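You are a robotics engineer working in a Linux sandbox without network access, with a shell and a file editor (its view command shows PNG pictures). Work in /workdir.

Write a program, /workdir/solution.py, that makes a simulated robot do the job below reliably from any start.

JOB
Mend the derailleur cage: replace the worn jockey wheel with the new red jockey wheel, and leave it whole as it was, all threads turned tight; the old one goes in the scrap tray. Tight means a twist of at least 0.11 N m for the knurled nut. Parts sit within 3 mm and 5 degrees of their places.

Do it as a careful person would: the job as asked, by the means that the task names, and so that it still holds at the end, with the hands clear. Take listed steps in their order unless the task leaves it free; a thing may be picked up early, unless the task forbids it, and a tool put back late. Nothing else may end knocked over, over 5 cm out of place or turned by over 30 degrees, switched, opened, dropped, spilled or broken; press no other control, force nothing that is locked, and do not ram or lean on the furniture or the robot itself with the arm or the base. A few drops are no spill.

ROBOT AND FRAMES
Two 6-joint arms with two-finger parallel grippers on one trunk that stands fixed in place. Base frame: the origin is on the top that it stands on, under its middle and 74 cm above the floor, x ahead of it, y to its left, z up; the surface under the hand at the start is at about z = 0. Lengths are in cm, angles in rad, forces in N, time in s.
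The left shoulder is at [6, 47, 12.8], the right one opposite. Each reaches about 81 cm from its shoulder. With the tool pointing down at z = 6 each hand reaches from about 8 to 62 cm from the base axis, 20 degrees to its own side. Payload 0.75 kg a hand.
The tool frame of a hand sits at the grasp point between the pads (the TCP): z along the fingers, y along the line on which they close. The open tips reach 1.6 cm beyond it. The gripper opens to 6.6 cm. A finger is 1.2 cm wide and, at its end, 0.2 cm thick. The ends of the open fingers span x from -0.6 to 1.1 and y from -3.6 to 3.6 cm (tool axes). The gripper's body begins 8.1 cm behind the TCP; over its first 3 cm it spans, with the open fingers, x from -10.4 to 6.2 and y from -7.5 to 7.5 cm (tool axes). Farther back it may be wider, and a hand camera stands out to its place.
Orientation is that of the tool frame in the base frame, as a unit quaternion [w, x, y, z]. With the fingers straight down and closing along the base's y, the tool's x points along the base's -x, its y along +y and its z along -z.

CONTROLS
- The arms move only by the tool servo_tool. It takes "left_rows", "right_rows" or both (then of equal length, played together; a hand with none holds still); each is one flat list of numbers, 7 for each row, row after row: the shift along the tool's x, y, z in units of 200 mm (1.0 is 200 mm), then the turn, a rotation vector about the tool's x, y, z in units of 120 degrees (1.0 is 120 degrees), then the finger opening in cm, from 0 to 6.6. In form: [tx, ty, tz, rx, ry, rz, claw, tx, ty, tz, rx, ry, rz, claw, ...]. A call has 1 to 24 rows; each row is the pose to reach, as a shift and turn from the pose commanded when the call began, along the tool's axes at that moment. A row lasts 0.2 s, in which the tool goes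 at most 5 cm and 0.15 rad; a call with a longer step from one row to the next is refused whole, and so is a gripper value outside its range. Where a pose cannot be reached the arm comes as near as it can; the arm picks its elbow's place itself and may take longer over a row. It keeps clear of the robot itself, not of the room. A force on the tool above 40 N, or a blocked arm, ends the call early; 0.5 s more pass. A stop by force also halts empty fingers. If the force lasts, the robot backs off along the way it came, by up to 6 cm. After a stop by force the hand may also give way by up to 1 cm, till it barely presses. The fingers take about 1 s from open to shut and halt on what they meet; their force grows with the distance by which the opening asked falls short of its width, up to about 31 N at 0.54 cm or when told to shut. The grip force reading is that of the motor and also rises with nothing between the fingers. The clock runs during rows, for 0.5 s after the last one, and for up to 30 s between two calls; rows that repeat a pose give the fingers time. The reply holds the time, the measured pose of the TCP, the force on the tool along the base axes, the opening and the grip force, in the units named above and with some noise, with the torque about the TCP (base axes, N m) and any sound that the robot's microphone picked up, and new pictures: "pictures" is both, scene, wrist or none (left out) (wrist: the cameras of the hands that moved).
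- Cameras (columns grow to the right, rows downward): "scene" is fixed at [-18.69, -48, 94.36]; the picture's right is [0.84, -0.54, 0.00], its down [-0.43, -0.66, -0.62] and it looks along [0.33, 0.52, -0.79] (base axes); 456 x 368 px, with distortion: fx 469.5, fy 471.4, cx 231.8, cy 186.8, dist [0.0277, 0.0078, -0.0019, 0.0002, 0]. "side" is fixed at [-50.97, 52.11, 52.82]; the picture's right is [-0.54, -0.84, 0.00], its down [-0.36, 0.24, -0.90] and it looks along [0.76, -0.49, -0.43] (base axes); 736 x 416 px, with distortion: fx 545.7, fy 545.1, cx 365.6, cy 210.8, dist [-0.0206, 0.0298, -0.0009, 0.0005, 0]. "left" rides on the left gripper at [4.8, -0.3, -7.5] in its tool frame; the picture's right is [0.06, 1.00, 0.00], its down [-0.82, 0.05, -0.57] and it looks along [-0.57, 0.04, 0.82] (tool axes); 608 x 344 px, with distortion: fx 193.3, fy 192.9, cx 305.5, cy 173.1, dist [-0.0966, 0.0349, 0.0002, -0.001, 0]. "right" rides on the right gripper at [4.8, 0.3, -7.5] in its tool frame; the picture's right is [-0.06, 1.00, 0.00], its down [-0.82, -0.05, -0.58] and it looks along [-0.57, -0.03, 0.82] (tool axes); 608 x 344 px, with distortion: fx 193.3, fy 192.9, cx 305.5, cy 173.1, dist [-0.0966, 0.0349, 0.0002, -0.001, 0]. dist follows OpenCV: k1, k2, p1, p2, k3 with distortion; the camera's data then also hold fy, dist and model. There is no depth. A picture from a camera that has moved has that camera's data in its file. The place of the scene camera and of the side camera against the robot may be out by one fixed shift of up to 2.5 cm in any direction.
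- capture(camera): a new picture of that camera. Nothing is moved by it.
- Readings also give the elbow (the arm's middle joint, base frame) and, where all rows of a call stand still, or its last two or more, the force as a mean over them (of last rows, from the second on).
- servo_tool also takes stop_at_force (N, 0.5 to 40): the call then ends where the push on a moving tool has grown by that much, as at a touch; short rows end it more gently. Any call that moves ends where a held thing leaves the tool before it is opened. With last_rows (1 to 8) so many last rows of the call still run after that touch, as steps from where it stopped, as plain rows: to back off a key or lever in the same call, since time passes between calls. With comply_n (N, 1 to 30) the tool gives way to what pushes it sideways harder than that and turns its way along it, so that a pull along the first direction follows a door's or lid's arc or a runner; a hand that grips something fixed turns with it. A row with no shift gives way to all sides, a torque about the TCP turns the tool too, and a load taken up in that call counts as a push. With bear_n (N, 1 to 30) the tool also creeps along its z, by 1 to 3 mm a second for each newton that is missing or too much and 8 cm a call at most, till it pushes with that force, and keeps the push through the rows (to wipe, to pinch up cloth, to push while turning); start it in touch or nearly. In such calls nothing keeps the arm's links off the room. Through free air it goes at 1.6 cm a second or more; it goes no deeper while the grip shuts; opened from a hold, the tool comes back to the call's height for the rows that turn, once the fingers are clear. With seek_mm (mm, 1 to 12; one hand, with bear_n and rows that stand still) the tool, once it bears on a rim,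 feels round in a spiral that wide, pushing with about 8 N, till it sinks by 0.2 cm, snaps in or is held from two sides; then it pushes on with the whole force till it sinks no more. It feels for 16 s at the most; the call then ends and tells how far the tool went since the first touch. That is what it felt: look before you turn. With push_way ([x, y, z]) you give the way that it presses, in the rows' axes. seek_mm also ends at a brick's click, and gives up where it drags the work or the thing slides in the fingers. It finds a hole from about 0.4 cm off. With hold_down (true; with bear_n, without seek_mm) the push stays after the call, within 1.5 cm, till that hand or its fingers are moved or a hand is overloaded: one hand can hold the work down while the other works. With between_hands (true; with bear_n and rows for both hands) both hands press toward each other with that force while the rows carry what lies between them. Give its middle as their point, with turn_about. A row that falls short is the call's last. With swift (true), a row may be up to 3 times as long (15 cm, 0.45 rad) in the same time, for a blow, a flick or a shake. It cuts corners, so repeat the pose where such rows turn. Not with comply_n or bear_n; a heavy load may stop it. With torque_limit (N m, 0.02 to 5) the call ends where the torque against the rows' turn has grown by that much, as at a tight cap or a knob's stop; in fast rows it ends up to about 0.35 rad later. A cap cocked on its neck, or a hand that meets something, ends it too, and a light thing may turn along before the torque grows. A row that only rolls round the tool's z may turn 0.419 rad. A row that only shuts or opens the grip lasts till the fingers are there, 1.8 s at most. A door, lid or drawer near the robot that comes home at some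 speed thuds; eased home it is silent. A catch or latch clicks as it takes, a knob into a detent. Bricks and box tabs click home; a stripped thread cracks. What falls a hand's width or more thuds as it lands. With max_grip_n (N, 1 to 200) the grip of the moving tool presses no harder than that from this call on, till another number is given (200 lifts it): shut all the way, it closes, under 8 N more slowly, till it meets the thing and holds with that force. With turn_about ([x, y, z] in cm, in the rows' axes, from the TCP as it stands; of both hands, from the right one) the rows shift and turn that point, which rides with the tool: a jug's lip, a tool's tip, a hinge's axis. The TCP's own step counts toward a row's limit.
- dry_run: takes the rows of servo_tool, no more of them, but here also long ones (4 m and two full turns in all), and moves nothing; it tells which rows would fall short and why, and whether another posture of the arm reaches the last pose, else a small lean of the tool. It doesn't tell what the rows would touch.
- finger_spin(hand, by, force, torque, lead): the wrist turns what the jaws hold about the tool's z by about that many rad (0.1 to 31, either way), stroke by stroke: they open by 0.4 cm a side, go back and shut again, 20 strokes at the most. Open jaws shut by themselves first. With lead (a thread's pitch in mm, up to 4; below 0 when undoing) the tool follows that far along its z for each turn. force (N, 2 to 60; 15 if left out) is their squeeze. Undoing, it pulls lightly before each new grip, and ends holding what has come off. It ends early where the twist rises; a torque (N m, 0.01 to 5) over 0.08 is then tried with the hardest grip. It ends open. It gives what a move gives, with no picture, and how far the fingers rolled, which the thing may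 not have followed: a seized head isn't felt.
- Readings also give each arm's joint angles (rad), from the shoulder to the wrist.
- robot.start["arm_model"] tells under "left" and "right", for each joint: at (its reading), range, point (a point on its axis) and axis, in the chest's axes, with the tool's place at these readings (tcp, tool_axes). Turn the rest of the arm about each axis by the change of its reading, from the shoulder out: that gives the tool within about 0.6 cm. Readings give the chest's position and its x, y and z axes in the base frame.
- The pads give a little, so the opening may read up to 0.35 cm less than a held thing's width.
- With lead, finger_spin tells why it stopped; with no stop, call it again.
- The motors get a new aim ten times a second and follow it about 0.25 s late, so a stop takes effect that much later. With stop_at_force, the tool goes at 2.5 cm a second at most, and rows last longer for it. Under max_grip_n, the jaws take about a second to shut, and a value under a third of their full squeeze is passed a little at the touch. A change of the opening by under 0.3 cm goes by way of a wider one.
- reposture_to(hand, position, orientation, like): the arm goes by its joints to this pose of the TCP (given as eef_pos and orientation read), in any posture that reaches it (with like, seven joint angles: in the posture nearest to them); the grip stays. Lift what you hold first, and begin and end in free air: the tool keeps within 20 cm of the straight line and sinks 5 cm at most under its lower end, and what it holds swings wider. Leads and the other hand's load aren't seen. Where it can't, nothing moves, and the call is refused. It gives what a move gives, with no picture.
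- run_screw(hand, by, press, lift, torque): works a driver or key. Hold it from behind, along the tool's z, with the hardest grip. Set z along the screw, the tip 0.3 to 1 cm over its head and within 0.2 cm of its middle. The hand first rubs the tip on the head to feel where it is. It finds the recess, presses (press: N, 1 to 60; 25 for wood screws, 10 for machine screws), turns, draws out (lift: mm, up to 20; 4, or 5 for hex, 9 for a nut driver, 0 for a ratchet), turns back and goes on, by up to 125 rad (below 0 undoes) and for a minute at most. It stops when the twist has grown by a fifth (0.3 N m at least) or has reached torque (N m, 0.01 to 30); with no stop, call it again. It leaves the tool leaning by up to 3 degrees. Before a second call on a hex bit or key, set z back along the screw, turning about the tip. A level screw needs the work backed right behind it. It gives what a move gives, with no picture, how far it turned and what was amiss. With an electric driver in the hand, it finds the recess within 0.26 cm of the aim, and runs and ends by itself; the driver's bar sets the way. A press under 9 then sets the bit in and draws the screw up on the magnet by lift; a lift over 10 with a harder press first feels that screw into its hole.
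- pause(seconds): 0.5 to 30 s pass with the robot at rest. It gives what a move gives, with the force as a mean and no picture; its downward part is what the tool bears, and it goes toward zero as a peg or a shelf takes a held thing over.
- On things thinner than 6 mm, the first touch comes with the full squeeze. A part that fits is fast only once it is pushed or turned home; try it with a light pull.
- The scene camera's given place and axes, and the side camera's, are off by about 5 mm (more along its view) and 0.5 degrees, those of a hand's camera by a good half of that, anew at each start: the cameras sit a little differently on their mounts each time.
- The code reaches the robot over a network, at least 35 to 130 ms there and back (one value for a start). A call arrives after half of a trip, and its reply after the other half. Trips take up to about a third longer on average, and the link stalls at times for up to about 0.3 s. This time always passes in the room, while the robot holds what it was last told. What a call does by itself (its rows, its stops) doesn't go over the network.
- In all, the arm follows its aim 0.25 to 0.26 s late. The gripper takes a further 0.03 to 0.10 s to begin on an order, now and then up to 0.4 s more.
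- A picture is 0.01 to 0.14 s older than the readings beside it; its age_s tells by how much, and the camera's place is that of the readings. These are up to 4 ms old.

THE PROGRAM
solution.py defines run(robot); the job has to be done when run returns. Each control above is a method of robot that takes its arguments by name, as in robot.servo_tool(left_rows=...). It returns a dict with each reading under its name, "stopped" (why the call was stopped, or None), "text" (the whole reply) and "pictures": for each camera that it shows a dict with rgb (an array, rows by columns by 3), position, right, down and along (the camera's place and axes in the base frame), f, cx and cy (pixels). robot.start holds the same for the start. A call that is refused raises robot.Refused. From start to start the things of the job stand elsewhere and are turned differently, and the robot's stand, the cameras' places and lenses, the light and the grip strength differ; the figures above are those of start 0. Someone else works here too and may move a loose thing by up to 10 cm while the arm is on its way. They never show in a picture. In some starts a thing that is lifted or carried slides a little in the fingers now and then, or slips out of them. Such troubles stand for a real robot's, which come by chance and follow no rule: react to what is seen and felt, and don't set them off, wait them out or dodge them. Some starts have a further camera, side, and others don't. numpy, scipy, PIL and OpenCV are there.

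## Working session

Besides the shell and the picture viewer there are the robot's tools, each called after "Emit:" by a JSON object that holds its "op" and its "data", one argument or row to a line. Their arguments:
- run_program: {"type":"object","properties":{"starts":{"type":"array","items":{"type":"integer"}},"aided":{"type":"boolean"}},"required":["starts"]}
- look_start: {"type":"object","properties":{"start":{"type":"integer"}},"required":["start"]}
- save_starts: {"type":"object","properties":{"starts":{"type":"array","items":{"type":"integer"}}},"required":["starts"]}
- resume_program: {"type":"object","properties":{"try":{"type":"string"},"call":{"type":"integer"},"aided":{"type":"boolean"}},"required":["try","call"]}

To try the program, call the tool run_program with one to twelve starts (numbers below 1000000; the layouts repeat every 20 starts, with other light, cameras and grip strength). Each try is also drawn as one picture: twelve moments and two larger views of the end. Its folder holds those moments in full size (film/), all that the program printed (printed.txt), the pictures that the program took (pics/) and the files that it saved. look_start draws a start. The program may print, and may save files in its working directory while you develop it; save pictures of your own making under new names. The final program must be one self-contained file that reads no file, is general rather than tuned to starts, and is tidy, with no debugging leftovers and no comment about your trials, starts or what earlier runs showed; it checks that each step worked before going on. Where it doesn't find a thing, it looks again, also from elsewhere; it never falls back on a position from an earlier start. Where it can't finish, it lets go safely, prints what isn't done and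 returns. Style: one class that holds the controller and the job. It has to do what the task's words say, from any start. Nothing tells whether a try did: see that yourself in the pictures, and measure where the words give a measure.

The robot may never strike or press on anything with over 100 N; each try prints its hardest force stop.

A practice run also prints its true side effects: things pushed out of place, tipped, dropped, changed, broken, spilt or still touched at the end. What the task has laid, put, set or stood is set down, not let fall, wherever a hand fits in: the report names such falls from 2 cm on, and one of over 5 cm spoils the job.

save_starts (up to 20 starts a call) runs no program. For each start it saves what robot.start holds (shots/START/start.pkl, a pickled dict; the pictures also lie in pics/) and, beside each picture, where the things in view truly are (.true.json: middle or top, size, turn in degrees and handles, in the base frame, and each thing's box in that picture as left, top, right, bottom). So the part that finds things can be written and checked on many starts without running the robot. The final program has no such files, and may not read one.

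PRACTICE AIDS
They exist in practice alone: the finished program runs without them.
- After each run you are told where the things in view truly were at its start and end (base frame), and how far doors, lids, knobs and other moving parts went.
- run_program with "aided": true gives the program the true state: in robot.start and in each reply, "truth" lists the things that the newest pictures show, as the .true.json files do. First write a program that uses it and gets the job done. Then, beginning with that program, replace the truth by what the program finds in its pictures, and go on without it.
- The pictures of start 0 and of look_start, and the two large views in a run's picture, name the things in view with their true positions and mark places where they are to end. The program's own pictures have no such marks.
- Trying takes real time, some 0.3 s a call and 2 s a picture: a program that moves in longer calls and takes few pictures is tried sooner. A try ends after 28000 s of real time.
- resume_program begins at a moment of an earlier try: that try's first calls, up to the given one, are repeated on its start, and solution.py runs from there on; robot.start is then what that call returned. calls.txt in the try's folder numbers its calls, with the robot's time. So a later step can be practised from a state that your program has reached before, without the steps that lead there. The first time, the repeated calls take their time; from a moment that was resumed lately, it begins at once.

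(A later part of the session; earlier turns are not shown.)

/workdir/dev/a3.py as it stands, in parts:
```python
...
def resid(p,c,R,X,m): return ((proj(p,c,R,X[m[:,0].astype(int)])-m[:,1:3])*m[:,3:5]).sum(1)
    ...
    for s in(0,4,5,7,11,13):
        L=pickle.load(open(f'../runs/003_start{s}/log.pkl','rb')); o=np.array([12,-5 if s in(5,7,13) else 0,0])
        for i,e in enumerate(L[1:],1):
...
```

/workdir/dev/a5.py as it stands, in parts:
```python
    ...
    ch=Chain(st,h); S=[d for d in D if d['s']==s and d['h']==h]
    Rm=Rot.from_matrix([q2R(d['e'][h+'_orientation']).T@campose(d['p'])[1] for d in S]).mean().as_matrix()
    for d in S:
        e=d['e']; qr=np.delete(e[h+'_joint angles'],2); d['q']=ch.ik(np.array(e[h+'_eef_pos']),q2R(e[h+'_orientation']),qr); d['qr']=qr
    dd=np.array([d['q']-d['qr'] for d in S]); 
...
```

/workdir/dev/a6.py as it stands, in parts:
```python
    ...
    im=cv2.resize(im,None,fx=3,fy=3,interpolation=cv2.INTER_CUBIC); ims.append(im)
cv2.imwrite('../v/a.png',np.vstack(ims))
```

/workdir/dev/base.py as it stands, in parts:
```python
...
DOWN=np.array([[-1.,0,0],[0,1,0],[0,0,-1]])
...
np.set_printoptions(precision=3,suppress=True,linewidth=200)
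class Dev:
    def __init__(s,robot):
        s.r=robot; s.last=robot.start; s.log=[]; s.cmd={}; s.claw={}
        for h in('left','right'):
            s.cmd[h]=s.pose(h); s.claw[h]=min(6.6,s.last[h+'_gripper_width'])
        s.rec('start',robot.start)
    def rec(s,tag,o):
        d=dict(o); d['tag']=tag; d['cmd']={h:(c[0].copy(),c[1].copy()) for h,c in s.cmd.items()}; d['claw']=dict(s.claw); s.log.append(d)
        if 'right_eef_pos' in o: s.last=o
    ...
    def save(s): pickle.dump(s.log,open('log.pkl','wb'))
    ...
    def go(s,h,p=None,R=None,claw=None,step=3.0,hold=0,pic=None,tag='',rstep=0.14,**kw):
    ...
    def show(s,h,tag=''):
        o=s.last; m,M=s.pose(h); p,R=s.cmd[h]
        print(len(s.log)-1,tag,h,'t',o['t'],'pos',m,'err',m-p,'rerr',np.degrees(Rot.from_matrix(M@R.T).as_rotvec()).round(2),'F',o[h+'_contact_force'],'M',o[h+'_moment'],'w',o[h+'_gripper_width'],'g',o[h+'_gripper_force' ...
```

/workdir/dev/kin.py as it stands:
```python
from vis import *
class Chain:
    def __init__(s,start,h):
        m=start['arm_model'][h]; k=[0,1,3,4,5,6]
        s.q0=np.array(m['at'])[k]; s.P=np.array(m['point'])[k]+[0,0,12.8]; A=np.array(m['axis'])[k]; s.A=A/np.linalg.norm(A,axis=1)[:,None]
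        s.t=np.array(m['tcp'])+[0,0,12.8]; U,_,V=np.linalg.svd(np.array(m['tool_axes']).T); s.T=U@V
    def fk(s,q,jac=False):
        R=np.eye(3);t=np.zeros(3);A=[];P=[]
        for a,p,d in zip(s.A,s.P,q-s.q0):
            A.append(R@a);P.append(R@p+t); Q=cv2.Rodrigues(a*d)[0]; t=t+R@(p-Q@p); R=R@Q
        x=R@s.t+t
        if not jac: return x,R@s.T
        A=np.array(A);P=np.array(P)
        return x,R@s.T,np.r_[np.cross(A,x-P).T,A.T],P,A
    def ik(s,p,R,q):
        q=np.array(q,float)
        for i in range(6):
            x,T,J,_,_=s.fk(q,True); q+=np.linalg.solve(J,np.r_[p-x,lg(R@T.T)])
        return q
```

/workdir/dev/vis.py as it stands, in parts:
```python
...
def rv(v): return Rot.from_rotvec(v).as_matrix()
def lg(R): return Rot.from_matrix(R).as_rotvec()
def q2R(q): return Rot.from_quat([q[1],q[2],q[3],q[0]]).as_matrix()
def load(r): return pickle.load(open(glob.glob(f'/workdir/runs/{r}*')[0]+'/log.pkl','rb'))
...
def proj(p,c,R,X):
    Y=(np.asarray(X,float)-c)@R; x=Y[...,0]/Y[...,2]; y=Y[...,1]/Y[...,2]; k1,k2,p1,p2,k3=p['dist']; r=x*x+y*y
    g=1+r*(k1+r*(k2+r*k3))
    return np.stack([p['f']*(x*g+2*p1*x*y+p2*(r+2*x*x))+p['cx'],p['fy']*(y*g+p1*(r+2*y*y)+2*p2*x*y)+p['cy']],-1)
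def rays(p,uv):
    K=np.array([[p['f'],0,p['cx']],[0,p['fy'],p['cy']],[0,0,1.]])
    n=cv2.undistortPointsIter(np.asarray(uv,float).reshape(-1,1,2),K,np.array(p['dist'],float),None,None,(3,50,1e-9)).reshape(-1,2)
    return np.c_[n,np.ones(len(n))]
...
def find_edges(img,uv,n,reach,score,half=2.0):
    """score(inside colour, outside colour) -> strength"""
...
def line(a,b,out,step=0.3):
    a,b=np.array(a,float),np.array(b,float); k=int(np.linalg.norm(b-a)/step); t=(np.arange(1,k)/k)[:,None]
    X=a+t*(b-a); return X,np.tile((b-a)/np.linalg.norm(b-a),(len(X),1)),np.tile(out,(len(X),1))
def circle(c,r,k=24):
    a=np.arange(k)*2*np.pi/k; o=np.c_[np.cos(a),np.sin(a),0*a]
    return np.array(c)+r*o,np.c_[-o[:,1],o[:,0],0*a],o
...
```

View /workdir/v/a.png

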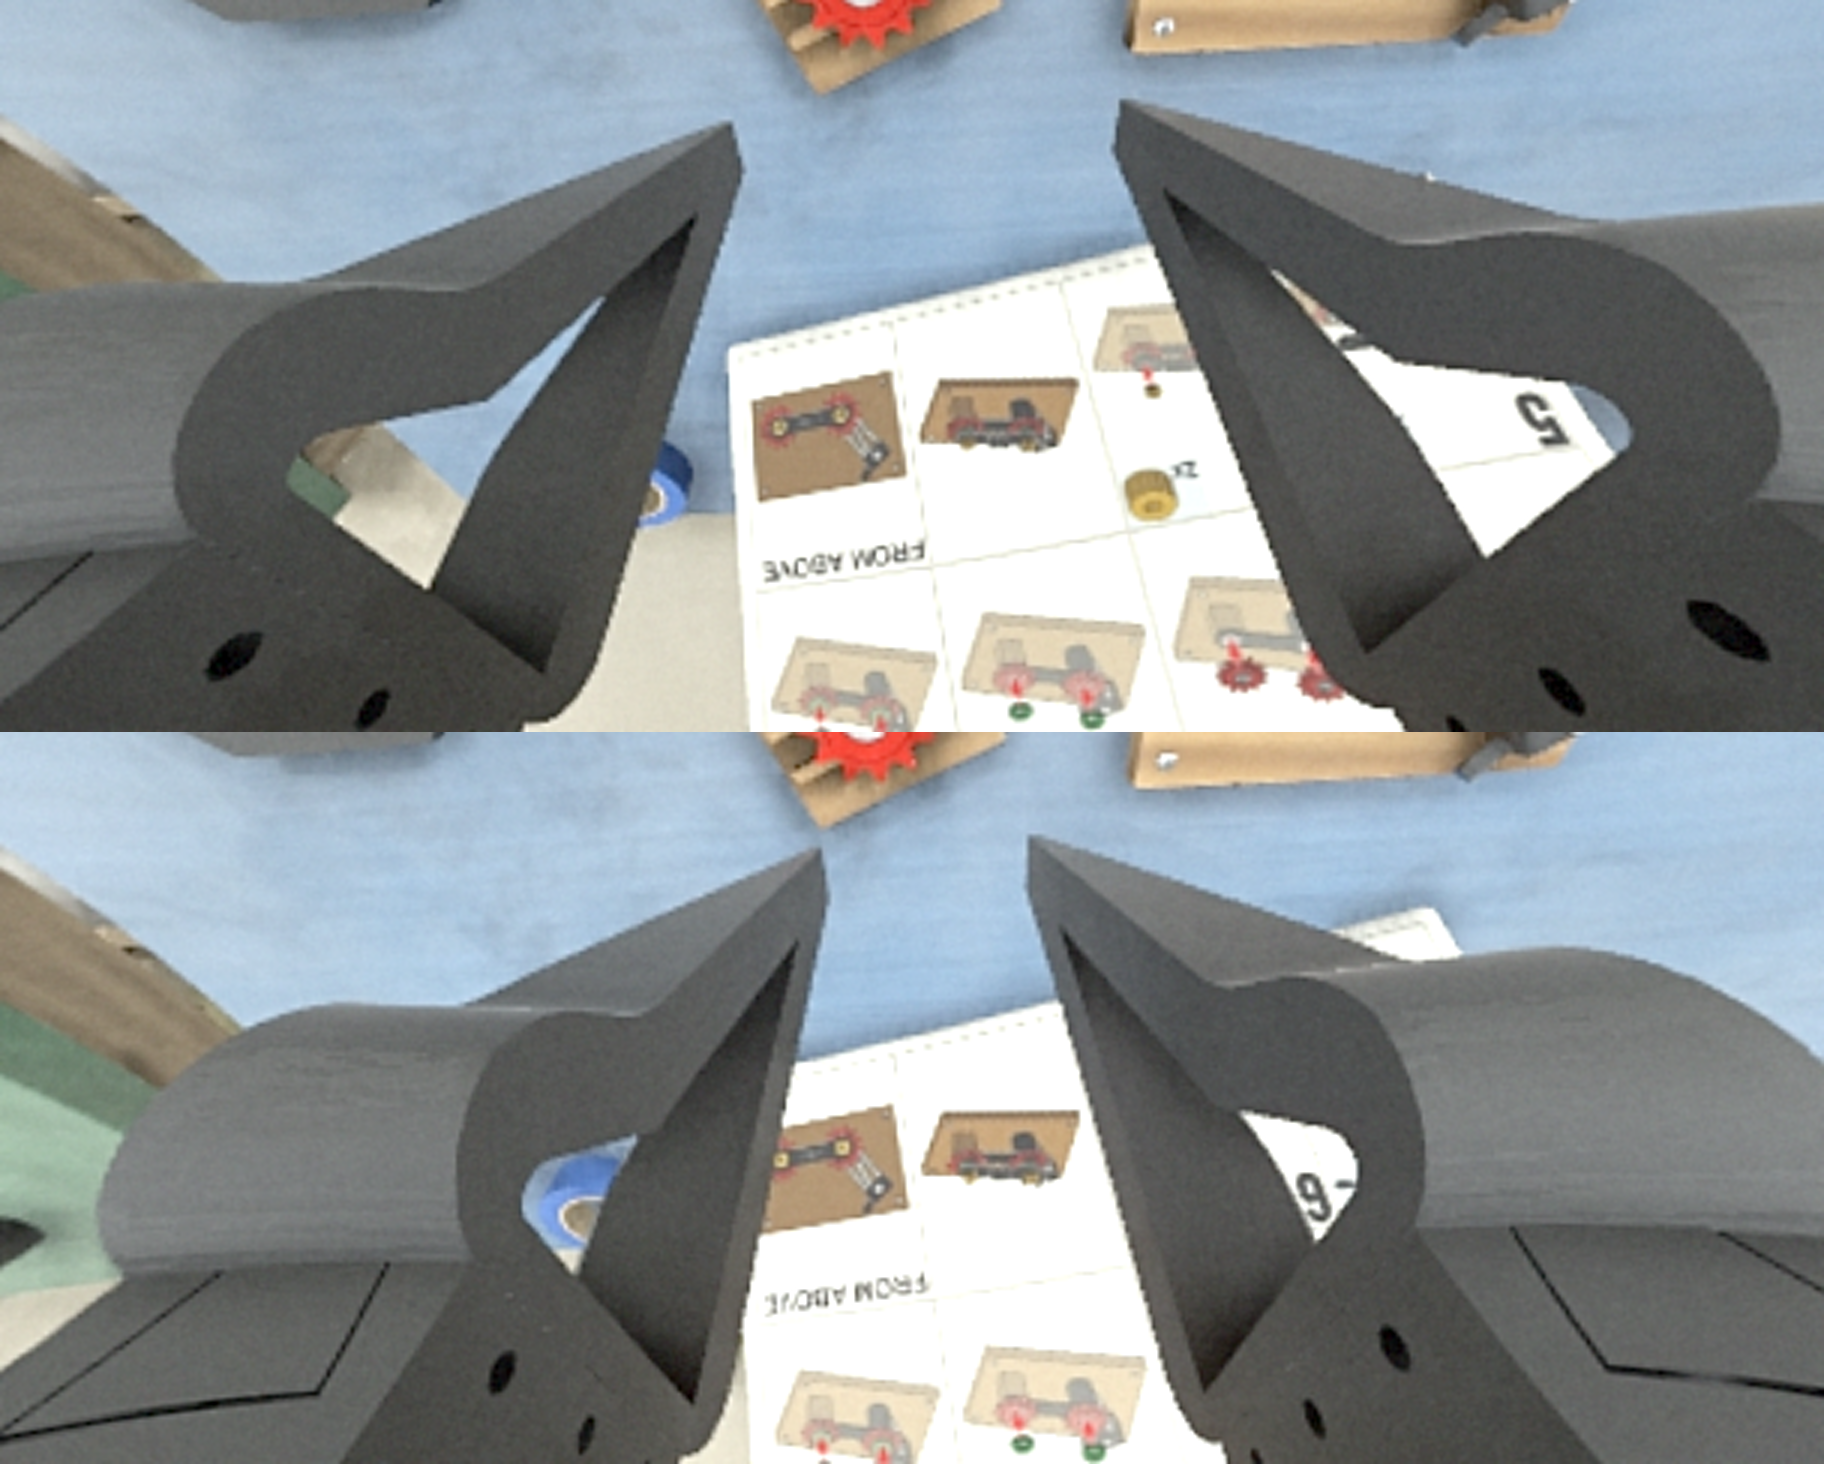

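```bash
cd /workdir/dev; cat > a7.py <<'E'
from a3 import *
from kin import *
G,sets=pickle.load(open('cal.pkl','rb'))
picks={'tip':((731,122),(745,172),(1120,99),(1113,150)),
'inner':((745,172),(612,630),(1113,150),(1290,612)),
'outer':((728,122),(335,272),(1124,99),(1580,218)),
'w1':((603,297),(488,400),(1272,262),(1385,360)),
'w2':((488,400),(340,430),(1385,360),(1560,380)),
'w3':((295,492),(428,587),(1620,457),(1487,557)),
'w4':((428,587),(490,455),(1487,557),(1405,425)),
'knuckle':((270,282),(120,282),(1640,219),(1800,206))}
for Z in sets:
    Z['L']=pickle.load(open(f"../runs/003_start{Z['s']}/log.pkl",'rb'))
    Z['V']=[(e['pictures'][Z['h']],e[Z['h']+'_gripper_width']) for e in Z['L'] if Z['h'] in e.get('pictures',{}) and (e['tag'] in('fing','start') and e[Z['h']+'_gripper_width']>1.5)]
    if (Z['s'],Z['h'])==(7,'right'): Z7=Z; p=Z['L'][3]['pictures']['right']
    del Z['L']; Z['m']=Z['x'][6:12].copy()
mc=lambda Z,m:(Z['tm']+m[:3],rv(m[3:])@Z['Rm'])
c,R=mc(Z7,Z7['m']); Ed=[]
for k,v in picks.items():
    d=rays(p,(np.array(v)+.5)/3-.5+[0,100])@R.T
    c1=c*[1,-1,1]-[0,3.3,0]; d1=d[:2]*[1,-1,1]; c2=c-[0,3.3,0]; n=np.cross(d[2],d[3])
    Ed.append(c1+d1*(n@(c2-c1)/(d1@n))[:,None])
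Ed=np.array(Ed); Ed[0]=[[.9,0,1.6],[-.3,0,1.6]]; Ed[7]=[[2.0,2.5,-3],[3.4,2.5,-3.5]]
d=rays(p,(np.array(picks['knuckle'][:2])+.5)/3-.5+[0,100])@R.T*[1,-1,1]; Ed[7]=c1+d*((2.0-c1[1])/d[:,1])[:,None]
print(Ed.reshape(-1,6))
N=[8,24,24,8,8,8,8,8]
def pts(Ed,w):
    X=np.vstack([a+np.linspace(.12,.88,k)[:,None]*(b-a) for (a,b),k in zip(Ed,N)]); T=np.vstack([np.tile(b-a,(k,1)) for (a,b),k in zip(Ed,N)])
    X=X+[0,w/2,0]; return np.r_[X,X*[1,-1,1]],np.r_[T,T*[1,-1,1]]
side=np.concatenate([[s]*k for s,k in zip([1,1,-1,1,1,1,1,-1],N)]); side=np.r_[-side,side]
s_f=lambda a,b:(b.sum(-1)-a.sum(-1))/(b.sum(-1)+30)*(np.ptp(a,axis=-1)<25)*(a.max(-1)<110)
def meas(p,w,c,R,Ed,reach):
    X,T=pts(Ed,w); uv=proj(p,c,R,X); t=proj(p,c,R,X+.001*T)-uv; n=np.c_[t[:,1],-t[:,0]]*side[:,None]; n/=np.linalg.norm(n,axis=1)[:,None]
    off,S=find_edges(p['rgb'].astype('f4'),uv,n,reach,s_f); ok=(S>.08)&(uv[:,0]>4)&(uv[:,0]<603)&(uv[:,1]<339)
    return np.c_[np.arange(len(X)),uv+off[:,None]*n,n][ok]
E0=Ed.copy()
for it,reach in enumerate((12,8,6,4,3,2,2,2,2)):
    H=np.zeros((48,48));g=np.zeros(48)
    for Z in sets:
        m=Z['m']; M=[meas(p,w,*mc(Z,m),Ed,reach) for p,w in Z['V']]
        F=lambda m,Ed:np.concatenate([resid(p,*mc(Z,m),pts(Ed,w)[0],a) for (p,w),a in zip(Z['V'],M)])
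        r=F(m,Ed); J=np.array([(F(m+np.eye(6)[k]*1e-5,Ed)-r)/1e-5 for k in range(6)]).T; K=np.array([(F(m,Ed+np.eye(48)[k].reshape(8,2,3)*1e-5)-r)/1e-5 for k in range(48)]).T
        Z['r']=np.median(abs(r)); Z['res']=np.c_[np.concatenate([a[:,0] for a in M])%sum(N),r]; w=.3/np.sqrt(1+(r/(reach/4))**2); sig=np.array([.03,.03,.2,.003,.003,.05])
        J=np.r_[J*w[:,None],np.diag(1/sig)]; K=np.r_[K*w[:,None],np.zeros((6,48))]; r=np.r_[r*w,(m-Z['x'][6:12])/sig]
        Q=np.linalg.qr(J)[0]; Kg=K-Q@(Q.T@K); H+=Kg.T@Kg; g+=Kg.T@r; Z['lin']=J,K,r
    W=np.zeros((48,48))
    for k in range(16):
        t=Ed[k//2,1]-Ed[k//2,0]; t/=np.linalg.norm(t); W[3*k:3*k+3,3*k:3*k+3]=np.outer(t,t)*1e4+np.eye(3)*1
    dG=-np.linalg.solve(H+W,g); Ed=Ed+dG.reshape(8,2,3)
    for Z in sets: J,K,r=Z['lin']; Z['m']=Z['m']-np.linalg.lstsq(J,r+K@dG,rcond=None)[0]
print(np.array([Z['r'] for Z in sets]))
res=np.vstack([Z['res'] for Z in sets]); b=np.r_[0,np.cumsum(N)]
for i,k in enumerate(picks): s=res[(res[:,0]>=b[i])&(res[:,0]<b[i+1]),1]; print(k,Ed[i].ravel(),len(s),np.median(abs(s)).round(2))
for Z in sets: print(Z['s'],Z['h'],Z['m'][:3],np.degrees(Z['m'][3:]).round(2),'|',Z['m'][:3]-Z['x'][6:9],np.degrees(Z['m'][3:]-Z['x'][9:12]).round(2),'|',np.degrees(lg(mc(Z,Z['m'])[1])).round(2))
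pickle.dump(Ed,open('Ed.pkl','wb'))
E
time python3 a7.py
```

```text
[[ 0.9    0.     1.6   -0.3    0.     1.6  ]
 [-1.734  1.038  4.105 -3.248  1.005 -4.962]
 [-1.062  1.677  5.522  1.32   3.334 -3.018]
 [-4.49   5.163  2.973  1.113  0.518 -4.676]
 [-0.635  2.34  -3.289 -0.585  3.978 -3.726]
 [-1.489  4.976 -3.978 -3.017  3.712 -4.524]
 [-1.985  2.781 -4.937 -1.112  2.273 -3.764]
 [ 2.28   2.    -4.357  2.785  2.    -4.912]]
[0.175 0.171 0.151 0.195 0.188 0.386 0.209 0.194 0.152 0.192 0.142 0.173]
tip [ 0.9   -0.008  1.459 -0.299 -0.008  1.398] 959 0.15
inner [ 0.632 -0.215  3.613 -2.491  0.652 -5.062] 2572 0.15
outer [ 0.04  -1.277  5.124  1.77   2.151 -3.098] 1683 0.18
w1 [-3.788  4.222  4.03   1.342  0.153 -4.409] 198 0.46
w2 [ 1.56   1.935 -5.897  0.534  3.46  -5.236] 150 1.33
w3 [-2.033  5.526 -3.67  -3.267  3.443 -4.554] 168 0.74
w4 [-1.776  2.523 -5.152 -1.168  2.291 -3.73 ] 624 0.29
knuckle [ 2.501  1.432 -4.549  2.559  2.757 -4.496] 747 0.22
0 right [-0.21  -0.041  0.25 ] [ 0.01 -0.32  0.  ] | [ 0.001 -0.005  0.505] [ 0.05 -0.01 -0.01] | [-27.08 -28.8   90.2 ]
0 left [ 0.103  0.108 -0.332] [-0.08  0.02 -0.12] | [-0.003 -0.01  -0.209] [ 0.03 -0.02 -0.14] | [-28.12 -26.37  83.57]
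4 right [ 0.272 -0.1   -0.382] [-0.02 -0.34  0.12] | [ 0.006 -0.004  0.046] [0.04 0.02 0.07] | [-27.19 -28.81  90.29]
4 left [ 0.226 -0.081 -0.456] [-0.03  0.04  0.  ] | [0.005 0.    0.024] [-0.01  0.02 -0.08] | [-28.13 -26.35  83.66]
5 right [-0.043 -0.322  0.021] [0.11 0.18 0.14] | [ 0.017 -0.007 -0.042] [ 0.07  0.03 -0.01] | [-26.65 -28.51  90.28]
5 left [ 0.159 -0.6   -0.504] [-0.08 -0.09  0.05] | [-0.007 -0.005 -0.442] [ 0.   -0.04 -0.06] | [-28.24 -26.49  83.66]
7 right [ 0.152 -0.152 -0.074] [-0.04 -0.11  0.01] | [-0.003 -0.006  0.131] [ 0.07 -0.04 -0.04] | [-26.97 -28.62  90.22]
7 left [0.04  0.316 0.052] [-0.23 -0.22  0.09] | [-0.013  0.017  0.18 ] [-0.1   0.02  0.22] | [-28.43 -26.52  83.74]
11 right [ 0.197  0.249 -0.825] [-0.3  -0.23  0.06] | [-0.01   0.    -0.215] [ 0.01 -0.01  0.15] | [-27.22 -28.48  90.27]
11 left [-0.298  0.313 -0.103] [ 0.02 -0.28 -0.07] | [ 0.001 -0.006 -0.024] [ 0.01 -0.02 -0.08] | [-28.3  -26.7   83.44]
13 right [-0.427  0.339  0.409] [ 0.08  0.03 -0.05] | [-0.    -0.003  0.054] [0.04 0.01 0.11] | [-26.79 -28.6   90.09]
13 left [-0.317  0.021 -0.057] [-0.14 -0.2   0.3 ] | [ 0.007  0.017 -0.011] [-0.08  0.03  0.23] | [-28.33 -26.6   83.91]
real	0m12.864s
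user	0m12.625s
sys	0m0.279s
```

```bash
cd /workdir/dev; cat > a8.py <<'E'
from kin import *
import matplotlib; matplotlib.use('Agg'); import matplotlib.pyplot as plt
f,ax=plt.subplots(6,3,figsize=(19,14))
for n,s in enumerate((0,5,13,4,7,11)):
    L=pickle.load(open(f"../runs/003_start{s}/log.pkl",'rb'))[:98]; h='right'; ch=Chain(L[0],h)
    Q=[];C=[];Tq=[]
    for e in L:
        qr=np.delete(e[h+'_joint angles'],2); q=ch.ik(np.array(e[h+'_eef_pos']),q2R(e[h+'_orientation']),qr); Q.append(q); C.append(ch.ik(*e['cmd'][h],qr))
        J=ch.fk(q,True)[2]; Tq.append(J.T@np.r_[np.array(e[h+'_contact_force'])/100,e[h+'_moment']])
    Q=np.array(Q);E=(np.array(C)-Q)*1e3; d=np.diff(Q,axis=0,prepend=Q[:1]); Tq=np.array(Tq)
    print(s,' '.join('%5.1f/%5.1f(%.1f)'%(np.median(E[d[:,j]>.003,j]),np.median(E[d[:,j]<-.003,j]),np.std(E[d[:,j]>.003,j])) for j in range(6)),'kp',[int(np.polyfit(E[:,j]/1e3,-Tq[:,j],1)[0]) for j in range(6)])
    if n<3:
      for j in range(6):
        ax[j,n].plot(E[:,j],'k-',lw=.5); ax[j,n].scatter(range(len(E)),E[:,j],c=np.clip(d[:,j],-.003,.003),cmap='coolwarm',s=25); ax[j,n].grid()
plt.tight_layout(); plt.savefig('../v/a.png',dpi=85)
E
python3 a8.py
```

```text
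Traceback (most recent call last):
  File "/workdir/dev/a8.py", line 2, in <module>
    import matplotlib; matplotlib.use('Agg'); import matplotlib.pyplot as plt
    ^^^^^^^^^^^^^^^^^
ModuleNotFoundError: No module named 'matplotlib'
```

View /workdir/v/a.png

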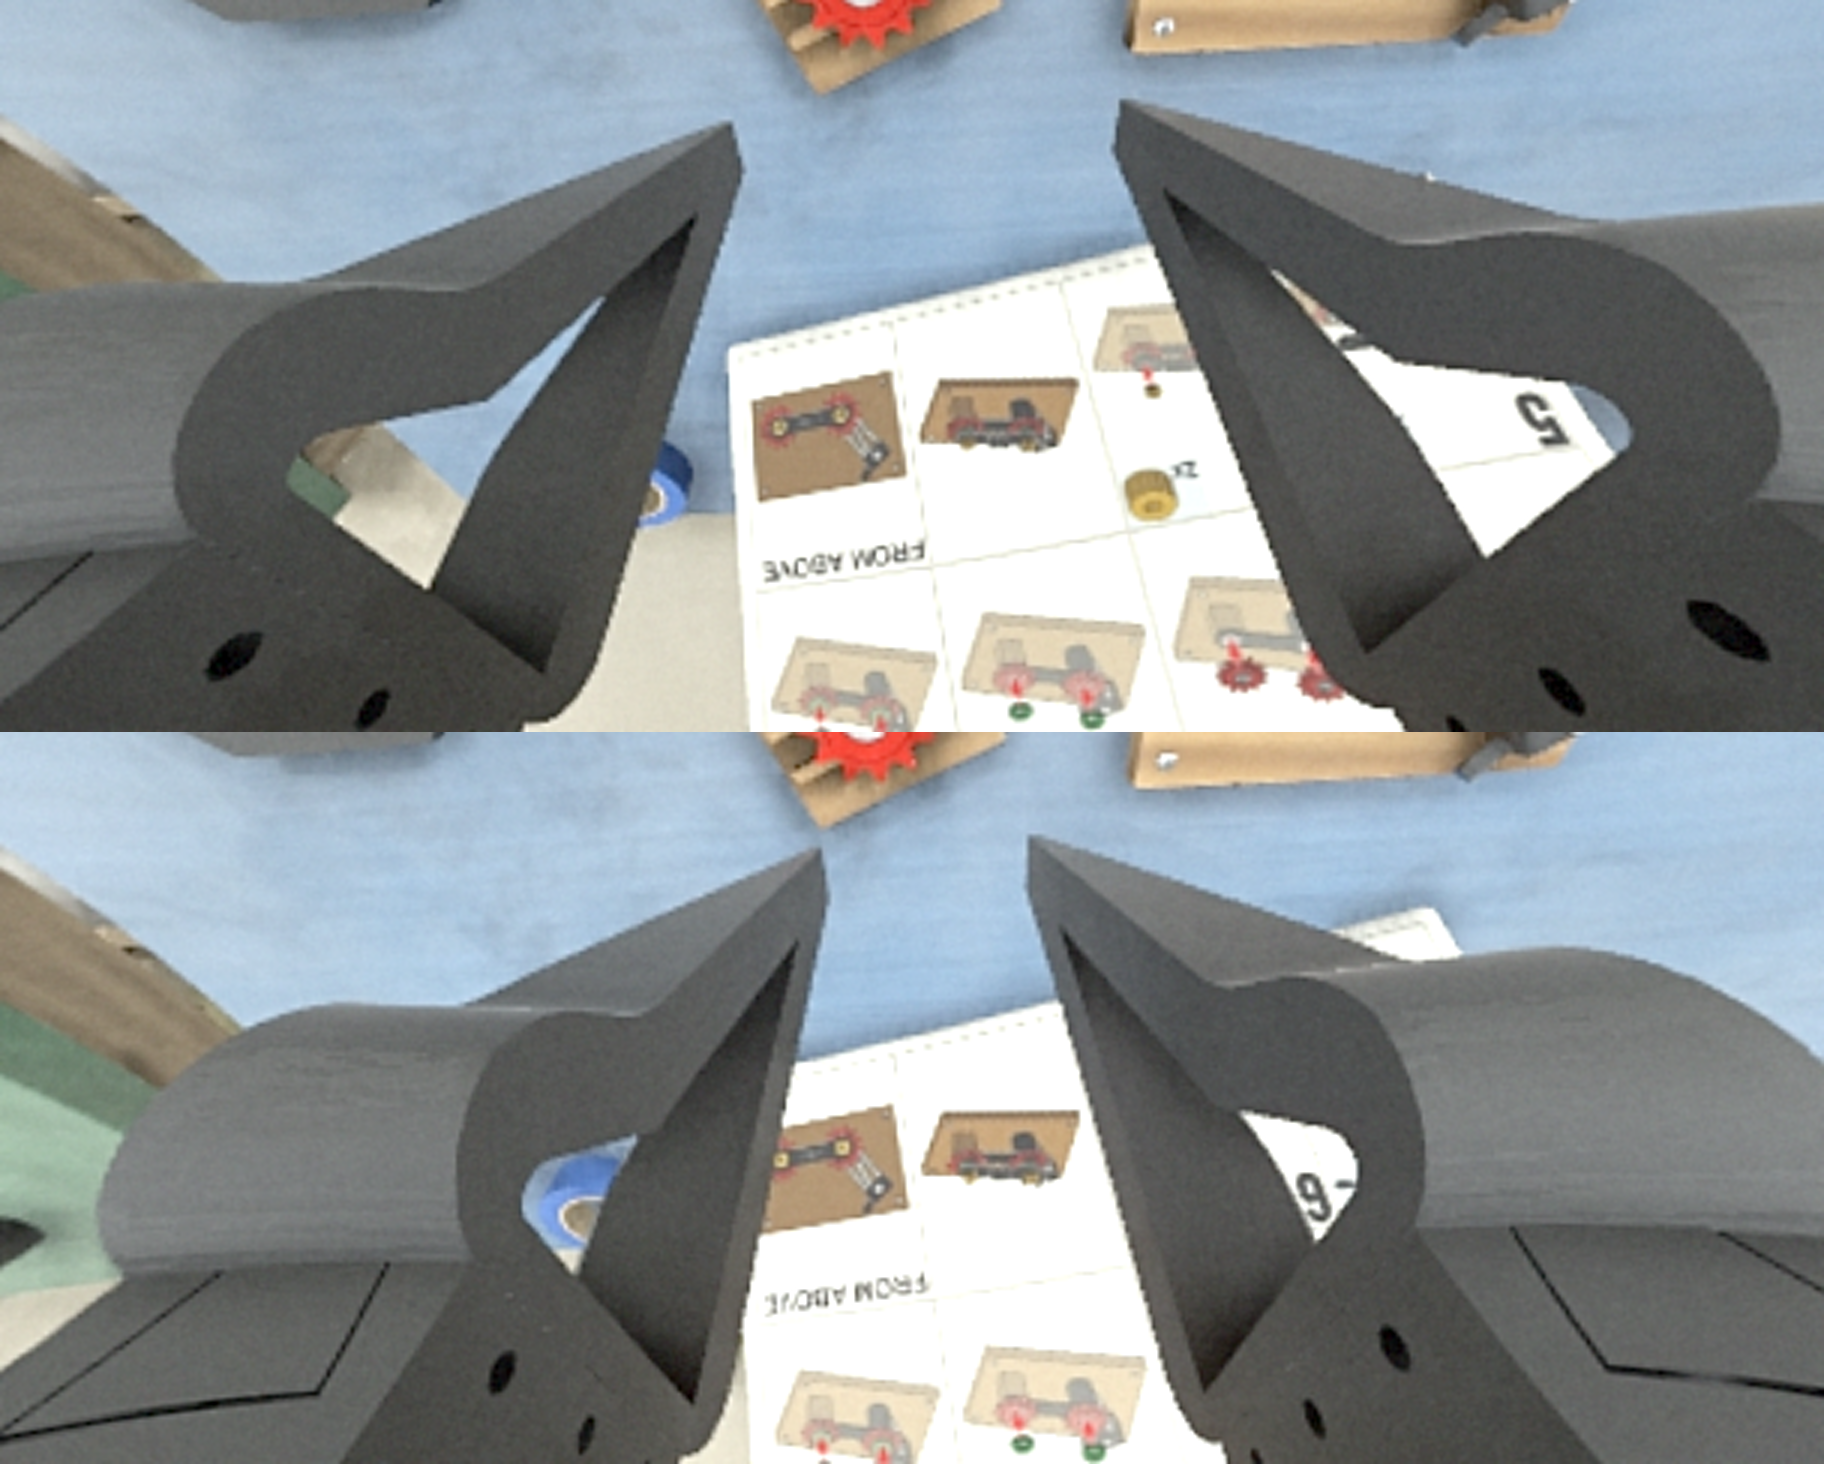

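```bash
cd /workdir/dev; cat >> vis.py <<'E'
def plot(ys,cols=None,w=500,h=150,title='',xs=None):
    ys=np.atleast_2d(np.array(ys,float)); im=np.full((h,w,3),255,'u1'); lo,hi=np.nanmin(ys),np.nanmax(ys)+1e-9
    xs=np.arange(ys.shape[1]) if xs is None else np.array(xs,float)
    X=45+(w-50)*(xs-xs.min())/(np.ptp(xs)+1e-9)
    for v in np.linspace(lo,hi,5):
        y=int(h-8-(h-16)*(v-lo)/(hi-lo)); cv2.line(im,(45,y),(w,y),(220,)*3); cv2.putText(im,'%.3g'%v,(0,y+4),0,.35,(0,0,0))
    for k,y in enumerate(ys):
        P=np.c_[X,h-8-(h-16)*(y-lo)/(hi-lo)].astype('i4'); cv2.polylines(im,[P],False,[(0,0,0),(0,0,255),(0,160,0),(255,0,0)][k%4],1,cv2.LINE_AA)
        if cols is not None:
            for p,c in zip(P,cols): cv2.circle(im,tuple(map(int,p)),2,(0,0,255) if c>0 else (255,0,0) if c<0 else (150,)*3,-1)
    cv2.putText(im,title,(50,12),0,.4,(0,120,0)); return im
E
sed -i '/matplotlib/d;/plt/d;/ax\[j,n\]/d;s/^      for j in range(6):/      ims.append(np.vstack([plot(E[:,j],np.trunc(d[:,j]\/.0015)) for j in range(6)]))/' a8.py; sed -i '1a ims=[]' a8.py; echo "cv2.imwrite('../v/a.png',np.hstack(ims))" >> a8.py; python3 a8.py
```

```text
0  -0.2/ -7.8(3.1)  -5.6/-26.6(3.9)   0.3/-19.4(4.7)  20.3/ 20.1(4.4)   1.5/ -1.2(3.0)  -2.5/-13.1(3.5) kp [6, -6, 86, -1, -38, 4]
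5   4.7/ -6.1(4.1)   4.2/-14.0(3.5)   8.0/ -7.4(4.1)   6.4/  8.7(4.2)  -0.6/ -3.8(3.6)   2.9/ -9.7(4.6) kp [10, 4, 93, -2, 0, 4]
13   2.8/ -7.3(1.4)   7.0/-11.5(2.3)   5.6/-12.4(2.7)   8.8/  7.3(4.3)   6.6/  1.1(3.8)  -1.4/-11.3(3.4) kp [15, 4, 97, 6, -13, 4]
4  -0.1/ -9.0(1.4)  10.0/ -9.4(2.9)  -0.2/-16.0(3.0)   6.3/  8.8(7.0)   7.6/  3.7(4.1)  -4.4/ -9.4(4.2) kp [14, -9, 99, 2, -41, 1]
7   3.1/ -7.7(4.2)   5.1/-10.8(3.9)   6.4/-12.4(5.0)   8.0/ 14.0(3.5)   2.1/ -2.5(5.6)   1.9/-11.2(5.3) kp [15, -11, 76, -10, -9, 4]
11   3.8/ -9.2(3.1)  11.3/ -4.6(3.5)   0.1/-11.8(3.6)   2.1/  6.5(3.8)   4.2/  1.5(2.7)   3.4/ -8.6(2.5) kp [16, 3, 95, 6, 5, 5]
```

View /workdir/v/a.png

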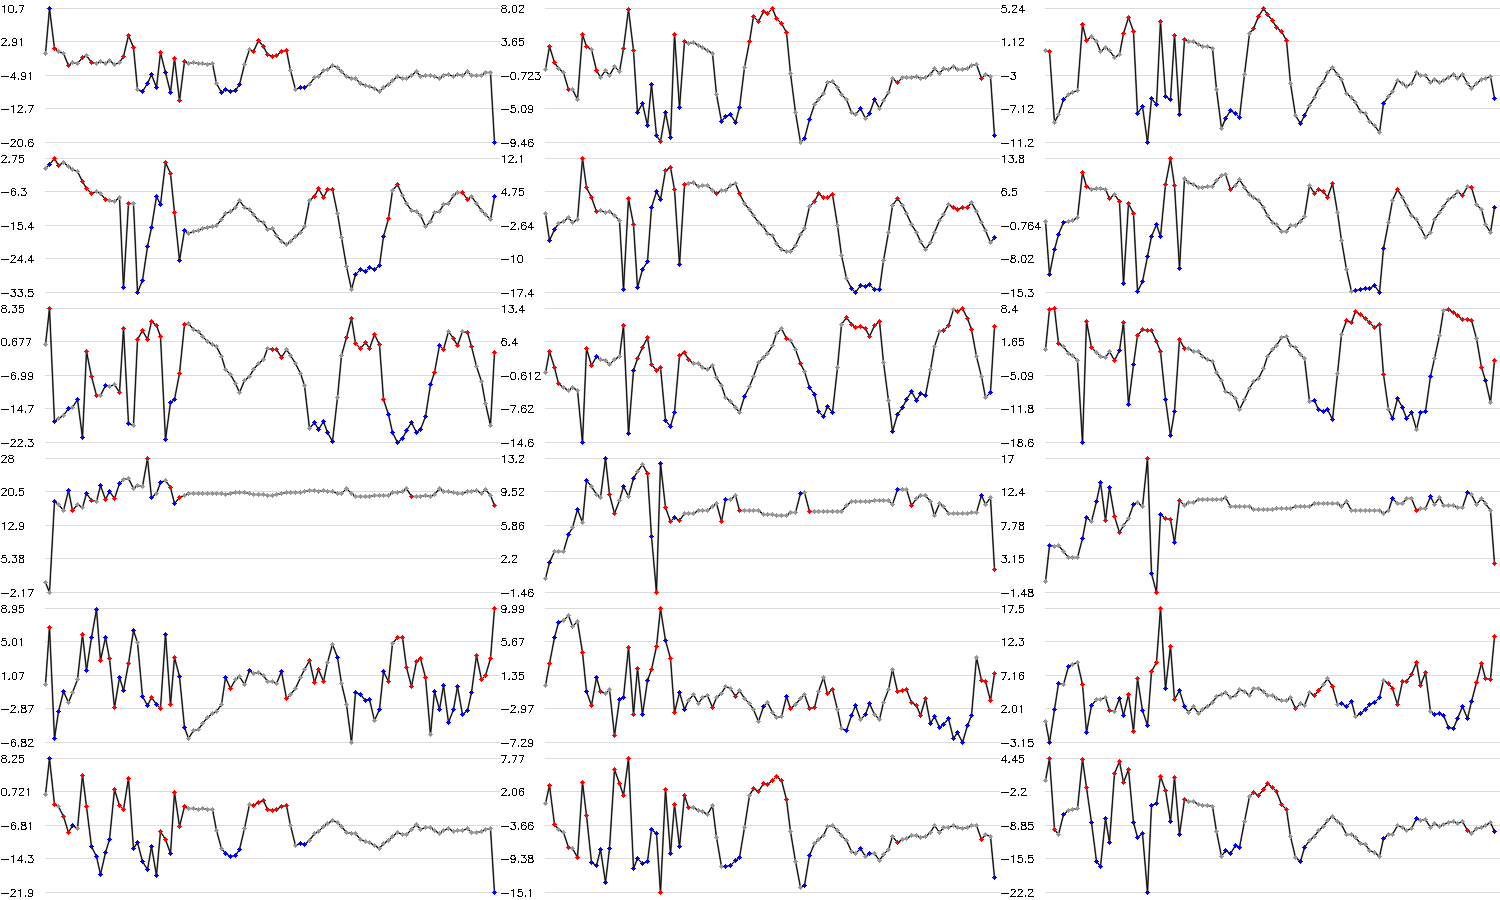

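```bash
cd /workdir/dev; cat > a9.py <<'E'
from kin import *
for n,s in enumerate((0,5,13,4,7,11)):
    L=pickle.load(open(f"../runs/003_start{s}/log.pkl",'rb'))[:98]; h='right'; ch=Chain(L[0],h)
    Q=np.array([ch.ik(np.array(e[h+'_eef_pos']),q2R(e[h+'_orientation']),np.delete(e[h+'_joint angles'],2)) for e in L])
    C=np.array([ch.ik(*e['cmd'][h],q) for e,q in zip(L,Q)]); d=np.diff(Q,axis=0,prepend=Q[:1]); dc=np.diff(C,axis=0,prepend=C[:1])
    A=[];b=[];JJ=[]
    for e,q,c,dq,dcc in zip(L,Q,C,d,dc):
        x,T,J,P,_=ch.fk(q,True); r=x-L[0][h+'_eef_pos']; M=np.eye(6); M[:3,3:]=np.cross(np.eye(3),r).T; K=np.linalg.solve(J,M)
        rad=lambda v:np.hypot(*(v-P[0])[:2]); u=(x-P[0])*[1,1,0]; u/=np.linalg.norm(u)
        for j in range(6):
            if j not in(3,4) and (abs(dq[j])<.003 or dq[j]*dcc[j]<=0): continue
            row=np.zeros(14); row[:6]=-K[j]; row[6+j]=np.sign(dcc[j])*(abs(dcc[j])>.003)
            if j==1: row[12]=-u@(x-P[1])/45
            if j==2: row[13]=-u@(x-P[2])/30
            A.append(row); b.append(c[j]-q[j]); JJ.append(j)
    x,T,J,P,_=ch.fk(Q[0],True); K=np.linalg.inv(J);u=(x-P[0])*[1,1,0]; u/=np.linalg.norm(u)
    for j in range(6):
        row=np.zeros(14); row[:6]=-K[j]
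        if j==1: row[12]=-u@(x-P[1])/45
        if j==2: row[13]=-u@(x-P[2])/30
        A.append(row*.3);b.append(0);JJ.append(9)
    A=np.array(A);b=np.array(b); v=np.linalg.lstsq(A,b,rcond=None)[0]; r=A@v-b; JJ=np.array(JJ)
    print(s,v[:3].round(2),np.degrees(v[3:6]).round(2),'band',(v[6:12]*1e3).round(1),'sag',(v[12:]*1e3).round(1),'res',np.array([r[JJ==j].std()*1e3 for j in range(6)]).round(1))
E
python3 a9.py; cd ..; sed -i "s/        print(len(s.log)-1,tag/        out(len(s.log)-1,tag/; s/^class Dev:/def out(*a): print(*a,file=open('out.txt','a'))\nclass Dev:/" dev/base.py
cat > dev/e3.py <<'E'
def run(robot):
    d=Dev(robot); h='right'
    try:
        d.go(h,[20,-30,24],DOWN); d.go(h,[14,-4,14],DOWN)
        for k in range(12): d.go(h,tag='zero1')
        for k in range(12): d.go(h,hold=3,tag='zero4')
        for k in range(12): d.go(h,claw=3+k%2,tag='claw')
        for k in range(12): d.go(h,d.cmd[h][0]+[0,0,.001],tag='tiny')
        for k in range(12): d.go(h,d.cmd[h][0]+[0,0,.001],hold=3,tag='tiny4')
        for k in range(24):
            p,R=d.cmd[h]; w=p-R[:,2]*19.97; R=rv([0,0.001*(1 if k<12 else -1),0])@R; d.go(h,w+R[:,2]*19.97,R,tag='j4')
        for k in range(24):
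            p,R=d.cmd[h]; w=p-R[:,2]*19.97; R=rv([0.001*(1 if k<12 else -1),0,0])@R; d.go(h,w+R[:,2]*19.97,R,tag='j5')
        out(robot.dry_run(right_rows=[0,2,0,0,0,0,3])['text'])
    finally:
        d.save()
E
cat dev/base.py dev/e3.py > solution.py
```

```text
0 [ 0.08 -0.05  0.68] [ 0.05 -1.15  0.05] band [4.6 9.9 9.9 2.5 2.2 5.7] sag [22.5  7.9] res [1.9 3.1 2.8 1.1 2.8 2.3]
5 [ 0.   -0.05  0.77] [ 1.06 -0.66 -0.13] band [5.6 9.  7.9 1.5 1.8 6.1] sag [19.3  9.2] res [3.  4.2 3.5 1.6 2.6 3.1]
13 [-0.03 -0.08  0.82] [ 1.06 -0.77 -0.06] band [5.6 9.8 9.2 4.8 3.1 6.1] sag [18.2  7.5] res [1.4 3.5 2.3 1.3 1.6 3.2]
4 [-0.16 -0.2   1.66] [ 1.85 -1.01  0.09] band [ 5.1 10.4  9.2  3.6  2.   4.6] sag [30.3 10.4] res [1.5 3.3 3.3 2.3 3.  3.3]
7 [-0.03  0.03  0.86] [ 1.17 -0.78 -0.01] band [ 4.8  9.7 10.6  1.5  3.1  6.6] sag [19.  13.6] res [3.5 4.2 4.4 2.2 3.4 3.6]
11 [-0.12 -0.09  1.1 ] [ 1.32 -0.57  0.07] band [6.6 9.7 6.1 1.9 1.4 6.6] sag [17.4  9. ] res [2.2 4.1 3.1 1.4 2.3 2.6]
```

Emit:
{"op": "run_program", "data": {
  "starts": [0]
}}

```text
start 0: the program ran to its end; ended at 106 s after 111 calls; force stops 0; side effects: none; picture: runs/004_start0/film.png
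truly, at the start (base frame, cm): red jockey wheel middle [12.0, 4.2, 5.4], turned -90.0 degrees; bearing seal middle [12.0, 4.2, 6.0], turned -90.0 degrees; red jockey wheel middle [10.4, -23.2, 2.2], turned -62.0 degrees; bearing seal middle [12.0, -4.2, 6.0], turned -90.0 degrees; cage plate middle [12.0, 0.0, 7.3], turned -90.0 degrees; knurled nut middle [12.0, 4.2, 7.7], turned -90.0 degrees; knurled nut middle [12.0, -4.2, 7.7], turned -90.0 degrees; worn jockey wheel middle [12.0, -4.2, 5.4], turned -90.0 degrees; scrap tray top [12.0, 28.0, 0.4], turned -90.0 degrees; oil can middle [49.8, 43.0, 9.3], turned -104.0 degrees; masking tape middle [52.2, -43.0, 1.3], turned -76.0 degrees; scrap tray middle [12.0, 28.0, 1.5], turned -90.0 degrees; leaflet middle [43.2, -1.1, 13.3], turned -88.0 degrees; wheel rest middle [10.4, -23.2, 0.9], turned -62.0 degrees
truly, at the end (base frame, cm): red jockey wheel middle [12.0, 4.2, 5.4], turned -90.0 degrees; bearing seal middle [12.0, 4.2, 6.0], turned -90.0 degrees; red jockey wheel middle [10.4, -23.2, 2.2], turned -62.0 degrees; bearing seal middle [12.0, -4.2, 6.0], turned -90.0 degrees; cage plate middle [12.0, 0.0, 7.3], turned -90.0 degrees; knurled nut middle [12.0, 4.2, 7.7], turned -90.0 degrees; knurled nut middle [12.0, -4.2, 7.7], turned -90.0 degrees; worn jockey wheel middle [12.0, -4.2, 5.4], turned -90.0 degrees; scrap tray top [12.0, 28.0, 0.4], turned -90.0 degrees; oil can middle [49.8, 43.0, 9.3], turned -104.0 degrees; wheel rest middle [10.4, -23.2, 0.9], turned -62.0 degrees; leaflet middle [43.2, -1.1, 13.3], turned -88.0 degrees; scrap tray middle [12.0, 28.0, 1.5], turned -90.0 degrees
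```

```bash
cd /workdir/dev; tail -n 3 ../runs/004*/out.txt | cut -c1-400; python3 -c "
from vis import *
L=load('004'); np.set_printoptions(precision=1)
for t in ('zero1','zero4','claw','tiny','tiny4','j4','j5'):
    P=np.array([e['right_eef_pos'] for e in L if e['tag']==t]); Q=np.array([e['right_joint angles'] for e in L if e['tag']==t]); print(t); print(((P-P[0])*100).round().astype(int).T); print(((Q-Q[0])*1000).round().astype(int).T[4:6])
"
```

```text
109 j5 right t 104.6 pos [14.22 -4.15 13.19] err [ 0.22  -0.17  -0.834] rerr [-0.97 -1.03 -0.  ] F [0.3, 0.3, 0.7] M [0.0, -0.03, 0.01] w 4.0 g 0.2
110 j5 right t 105.5 pos [14.2  -4.18 13.08] err [ 0.2   -0.18  -0.944] rerr [-1.03 -1.03 -0.  ] F [0.0, 1.7, 0.8] M [-0.01, -0.04, 0.03] w 4.0 g 0.0
right hand would fall short: row 1 (row 1: the arm is stretched; short by 26.9 cm and 0.0 rad; no clear posture reaches the last pose from here)
zero1
[[ 0  0  0  0 -1 -3 -3 -3 -3 -3 -3 -3]
 [ 0  2  3  4  5  7  8  9 10 11 11 12]
 [ 0  1  2  2  3  3  3  4  4  5  5  5]]
[[0 0 0 0 0 0 0 0 0 0 0 0]
 [0 0 0 0 0 0 0 0 0 0 0 0]]
zero4
[[ 0  0  0 -1 -1 -1 -1 -2 -2 -2 -3 -3]
 [ 0  1  2  3  4  4  5  5  5  6  6  7]
 [ 0  0  1  1  1  1  1  0  0  0  0  0]]
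[[0 0 0 0 0 0 0 0 0 0 0 0]
 [0 0 0 0 0 0 0 0 0 0 0 0]]
claw
[[ 0  3  1  0 -5 -7 -2  2  1  0 -2 -2]
 [ 0 10  8  7  7  4 18  9  8  8  5 20]
 [ 0 -1 -1 -1 -2 -2 -1  0  0  0  0  0]]
[[ 0  0  0  2  2  2  2  0  0  0  2  2]
 [ 0 -5 -3 -3  0  2 -7 -1 -1 -1  2 -7]]
tiny
[[ 0  0  0 -1 -1 -1 -1 -2 -1 -1 -1 -1]
 [ 0 -1 -1 -1 -2 -2 -2 -2 -3 -3 -3 -3]
 [ 0 -1 -2 -2 -3 -3 -4 -4 -5 -5 -5 -5]]
[[0 0 0 0 0 0 0 0 0 0 0 0]
 [0 0 0 0 0 0 0 0 0 0 0 0]]
tiny4
[[ 0  0  0 -1 -1 -1 -1 -1 -1 -1 -1 -1]
 [ 0  0  0  0  0  0 -1 -1 -1 -1 -1 -1]
 [ 0  0  0  0 -1 -1 -1 -1 -2 -2 -2 -2]]
[[0 0 0 0 0 0 0 0 0 0 0 0]
 [0 0 0 0 0 0 0 0 0 0 0 0]]
j4
[[  0  -1  -1  -2  -2  -2  -3 -19 -19 -20 -20 -20 -20 -20 -20 -20 -20 -19 -19 -12 -11 -11 -11   2]
 [  0   0   0  -5  -4  -4  -4   8   8   8   8   8   8   7   8   8   9   9   9  -5  -4  -5  -4  -4]
 [  0   0  -1  -1  -2  -2  -2  -3  -3  -3  -3  -4  -4  -4  -4  -4  -3  -3  -3  -4  -3  -3  -2  -2]]
[[ 0  0  0  0  0  0  0 10 10 10 10 10 10 10 10 10 10 10 10  5  5  5  5 -2]
 [ 0  0  0  4  4  4  4  0  0  0  0  0  0  0  0  0  0  0  0  6  7  7  7  7]]
j5
[[  0   0   0   0  -6  -6  -6  -6  -6  -6  -6  -5  -5  -5  -5  -5  -6  -6   1   0   0  -1  -1  -3]
 [  0   1   1   3  20  21  21  22  22  22  22  32  32  32  31  31  31  30  21  21  20  20  19  16]
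 [  0   0  -2  -2   0  -1  -1  -1  -1  -1  -1  -3  -3  -4  -4  -5  -5  -5  -6  -6  -7  -7  -8 -19]]
[[  0   0   0   0   4   5   5   5   5   5   5   5   5   5   5   5   5   5   0   0   0   0   0   0]
 [  0   0   0   0  -7  -8  -8  -8  -8  -8  -8 -14 -14 -14 -14 -14 -14 -14 -12 -12 -12 -12 -12 -12]]
```

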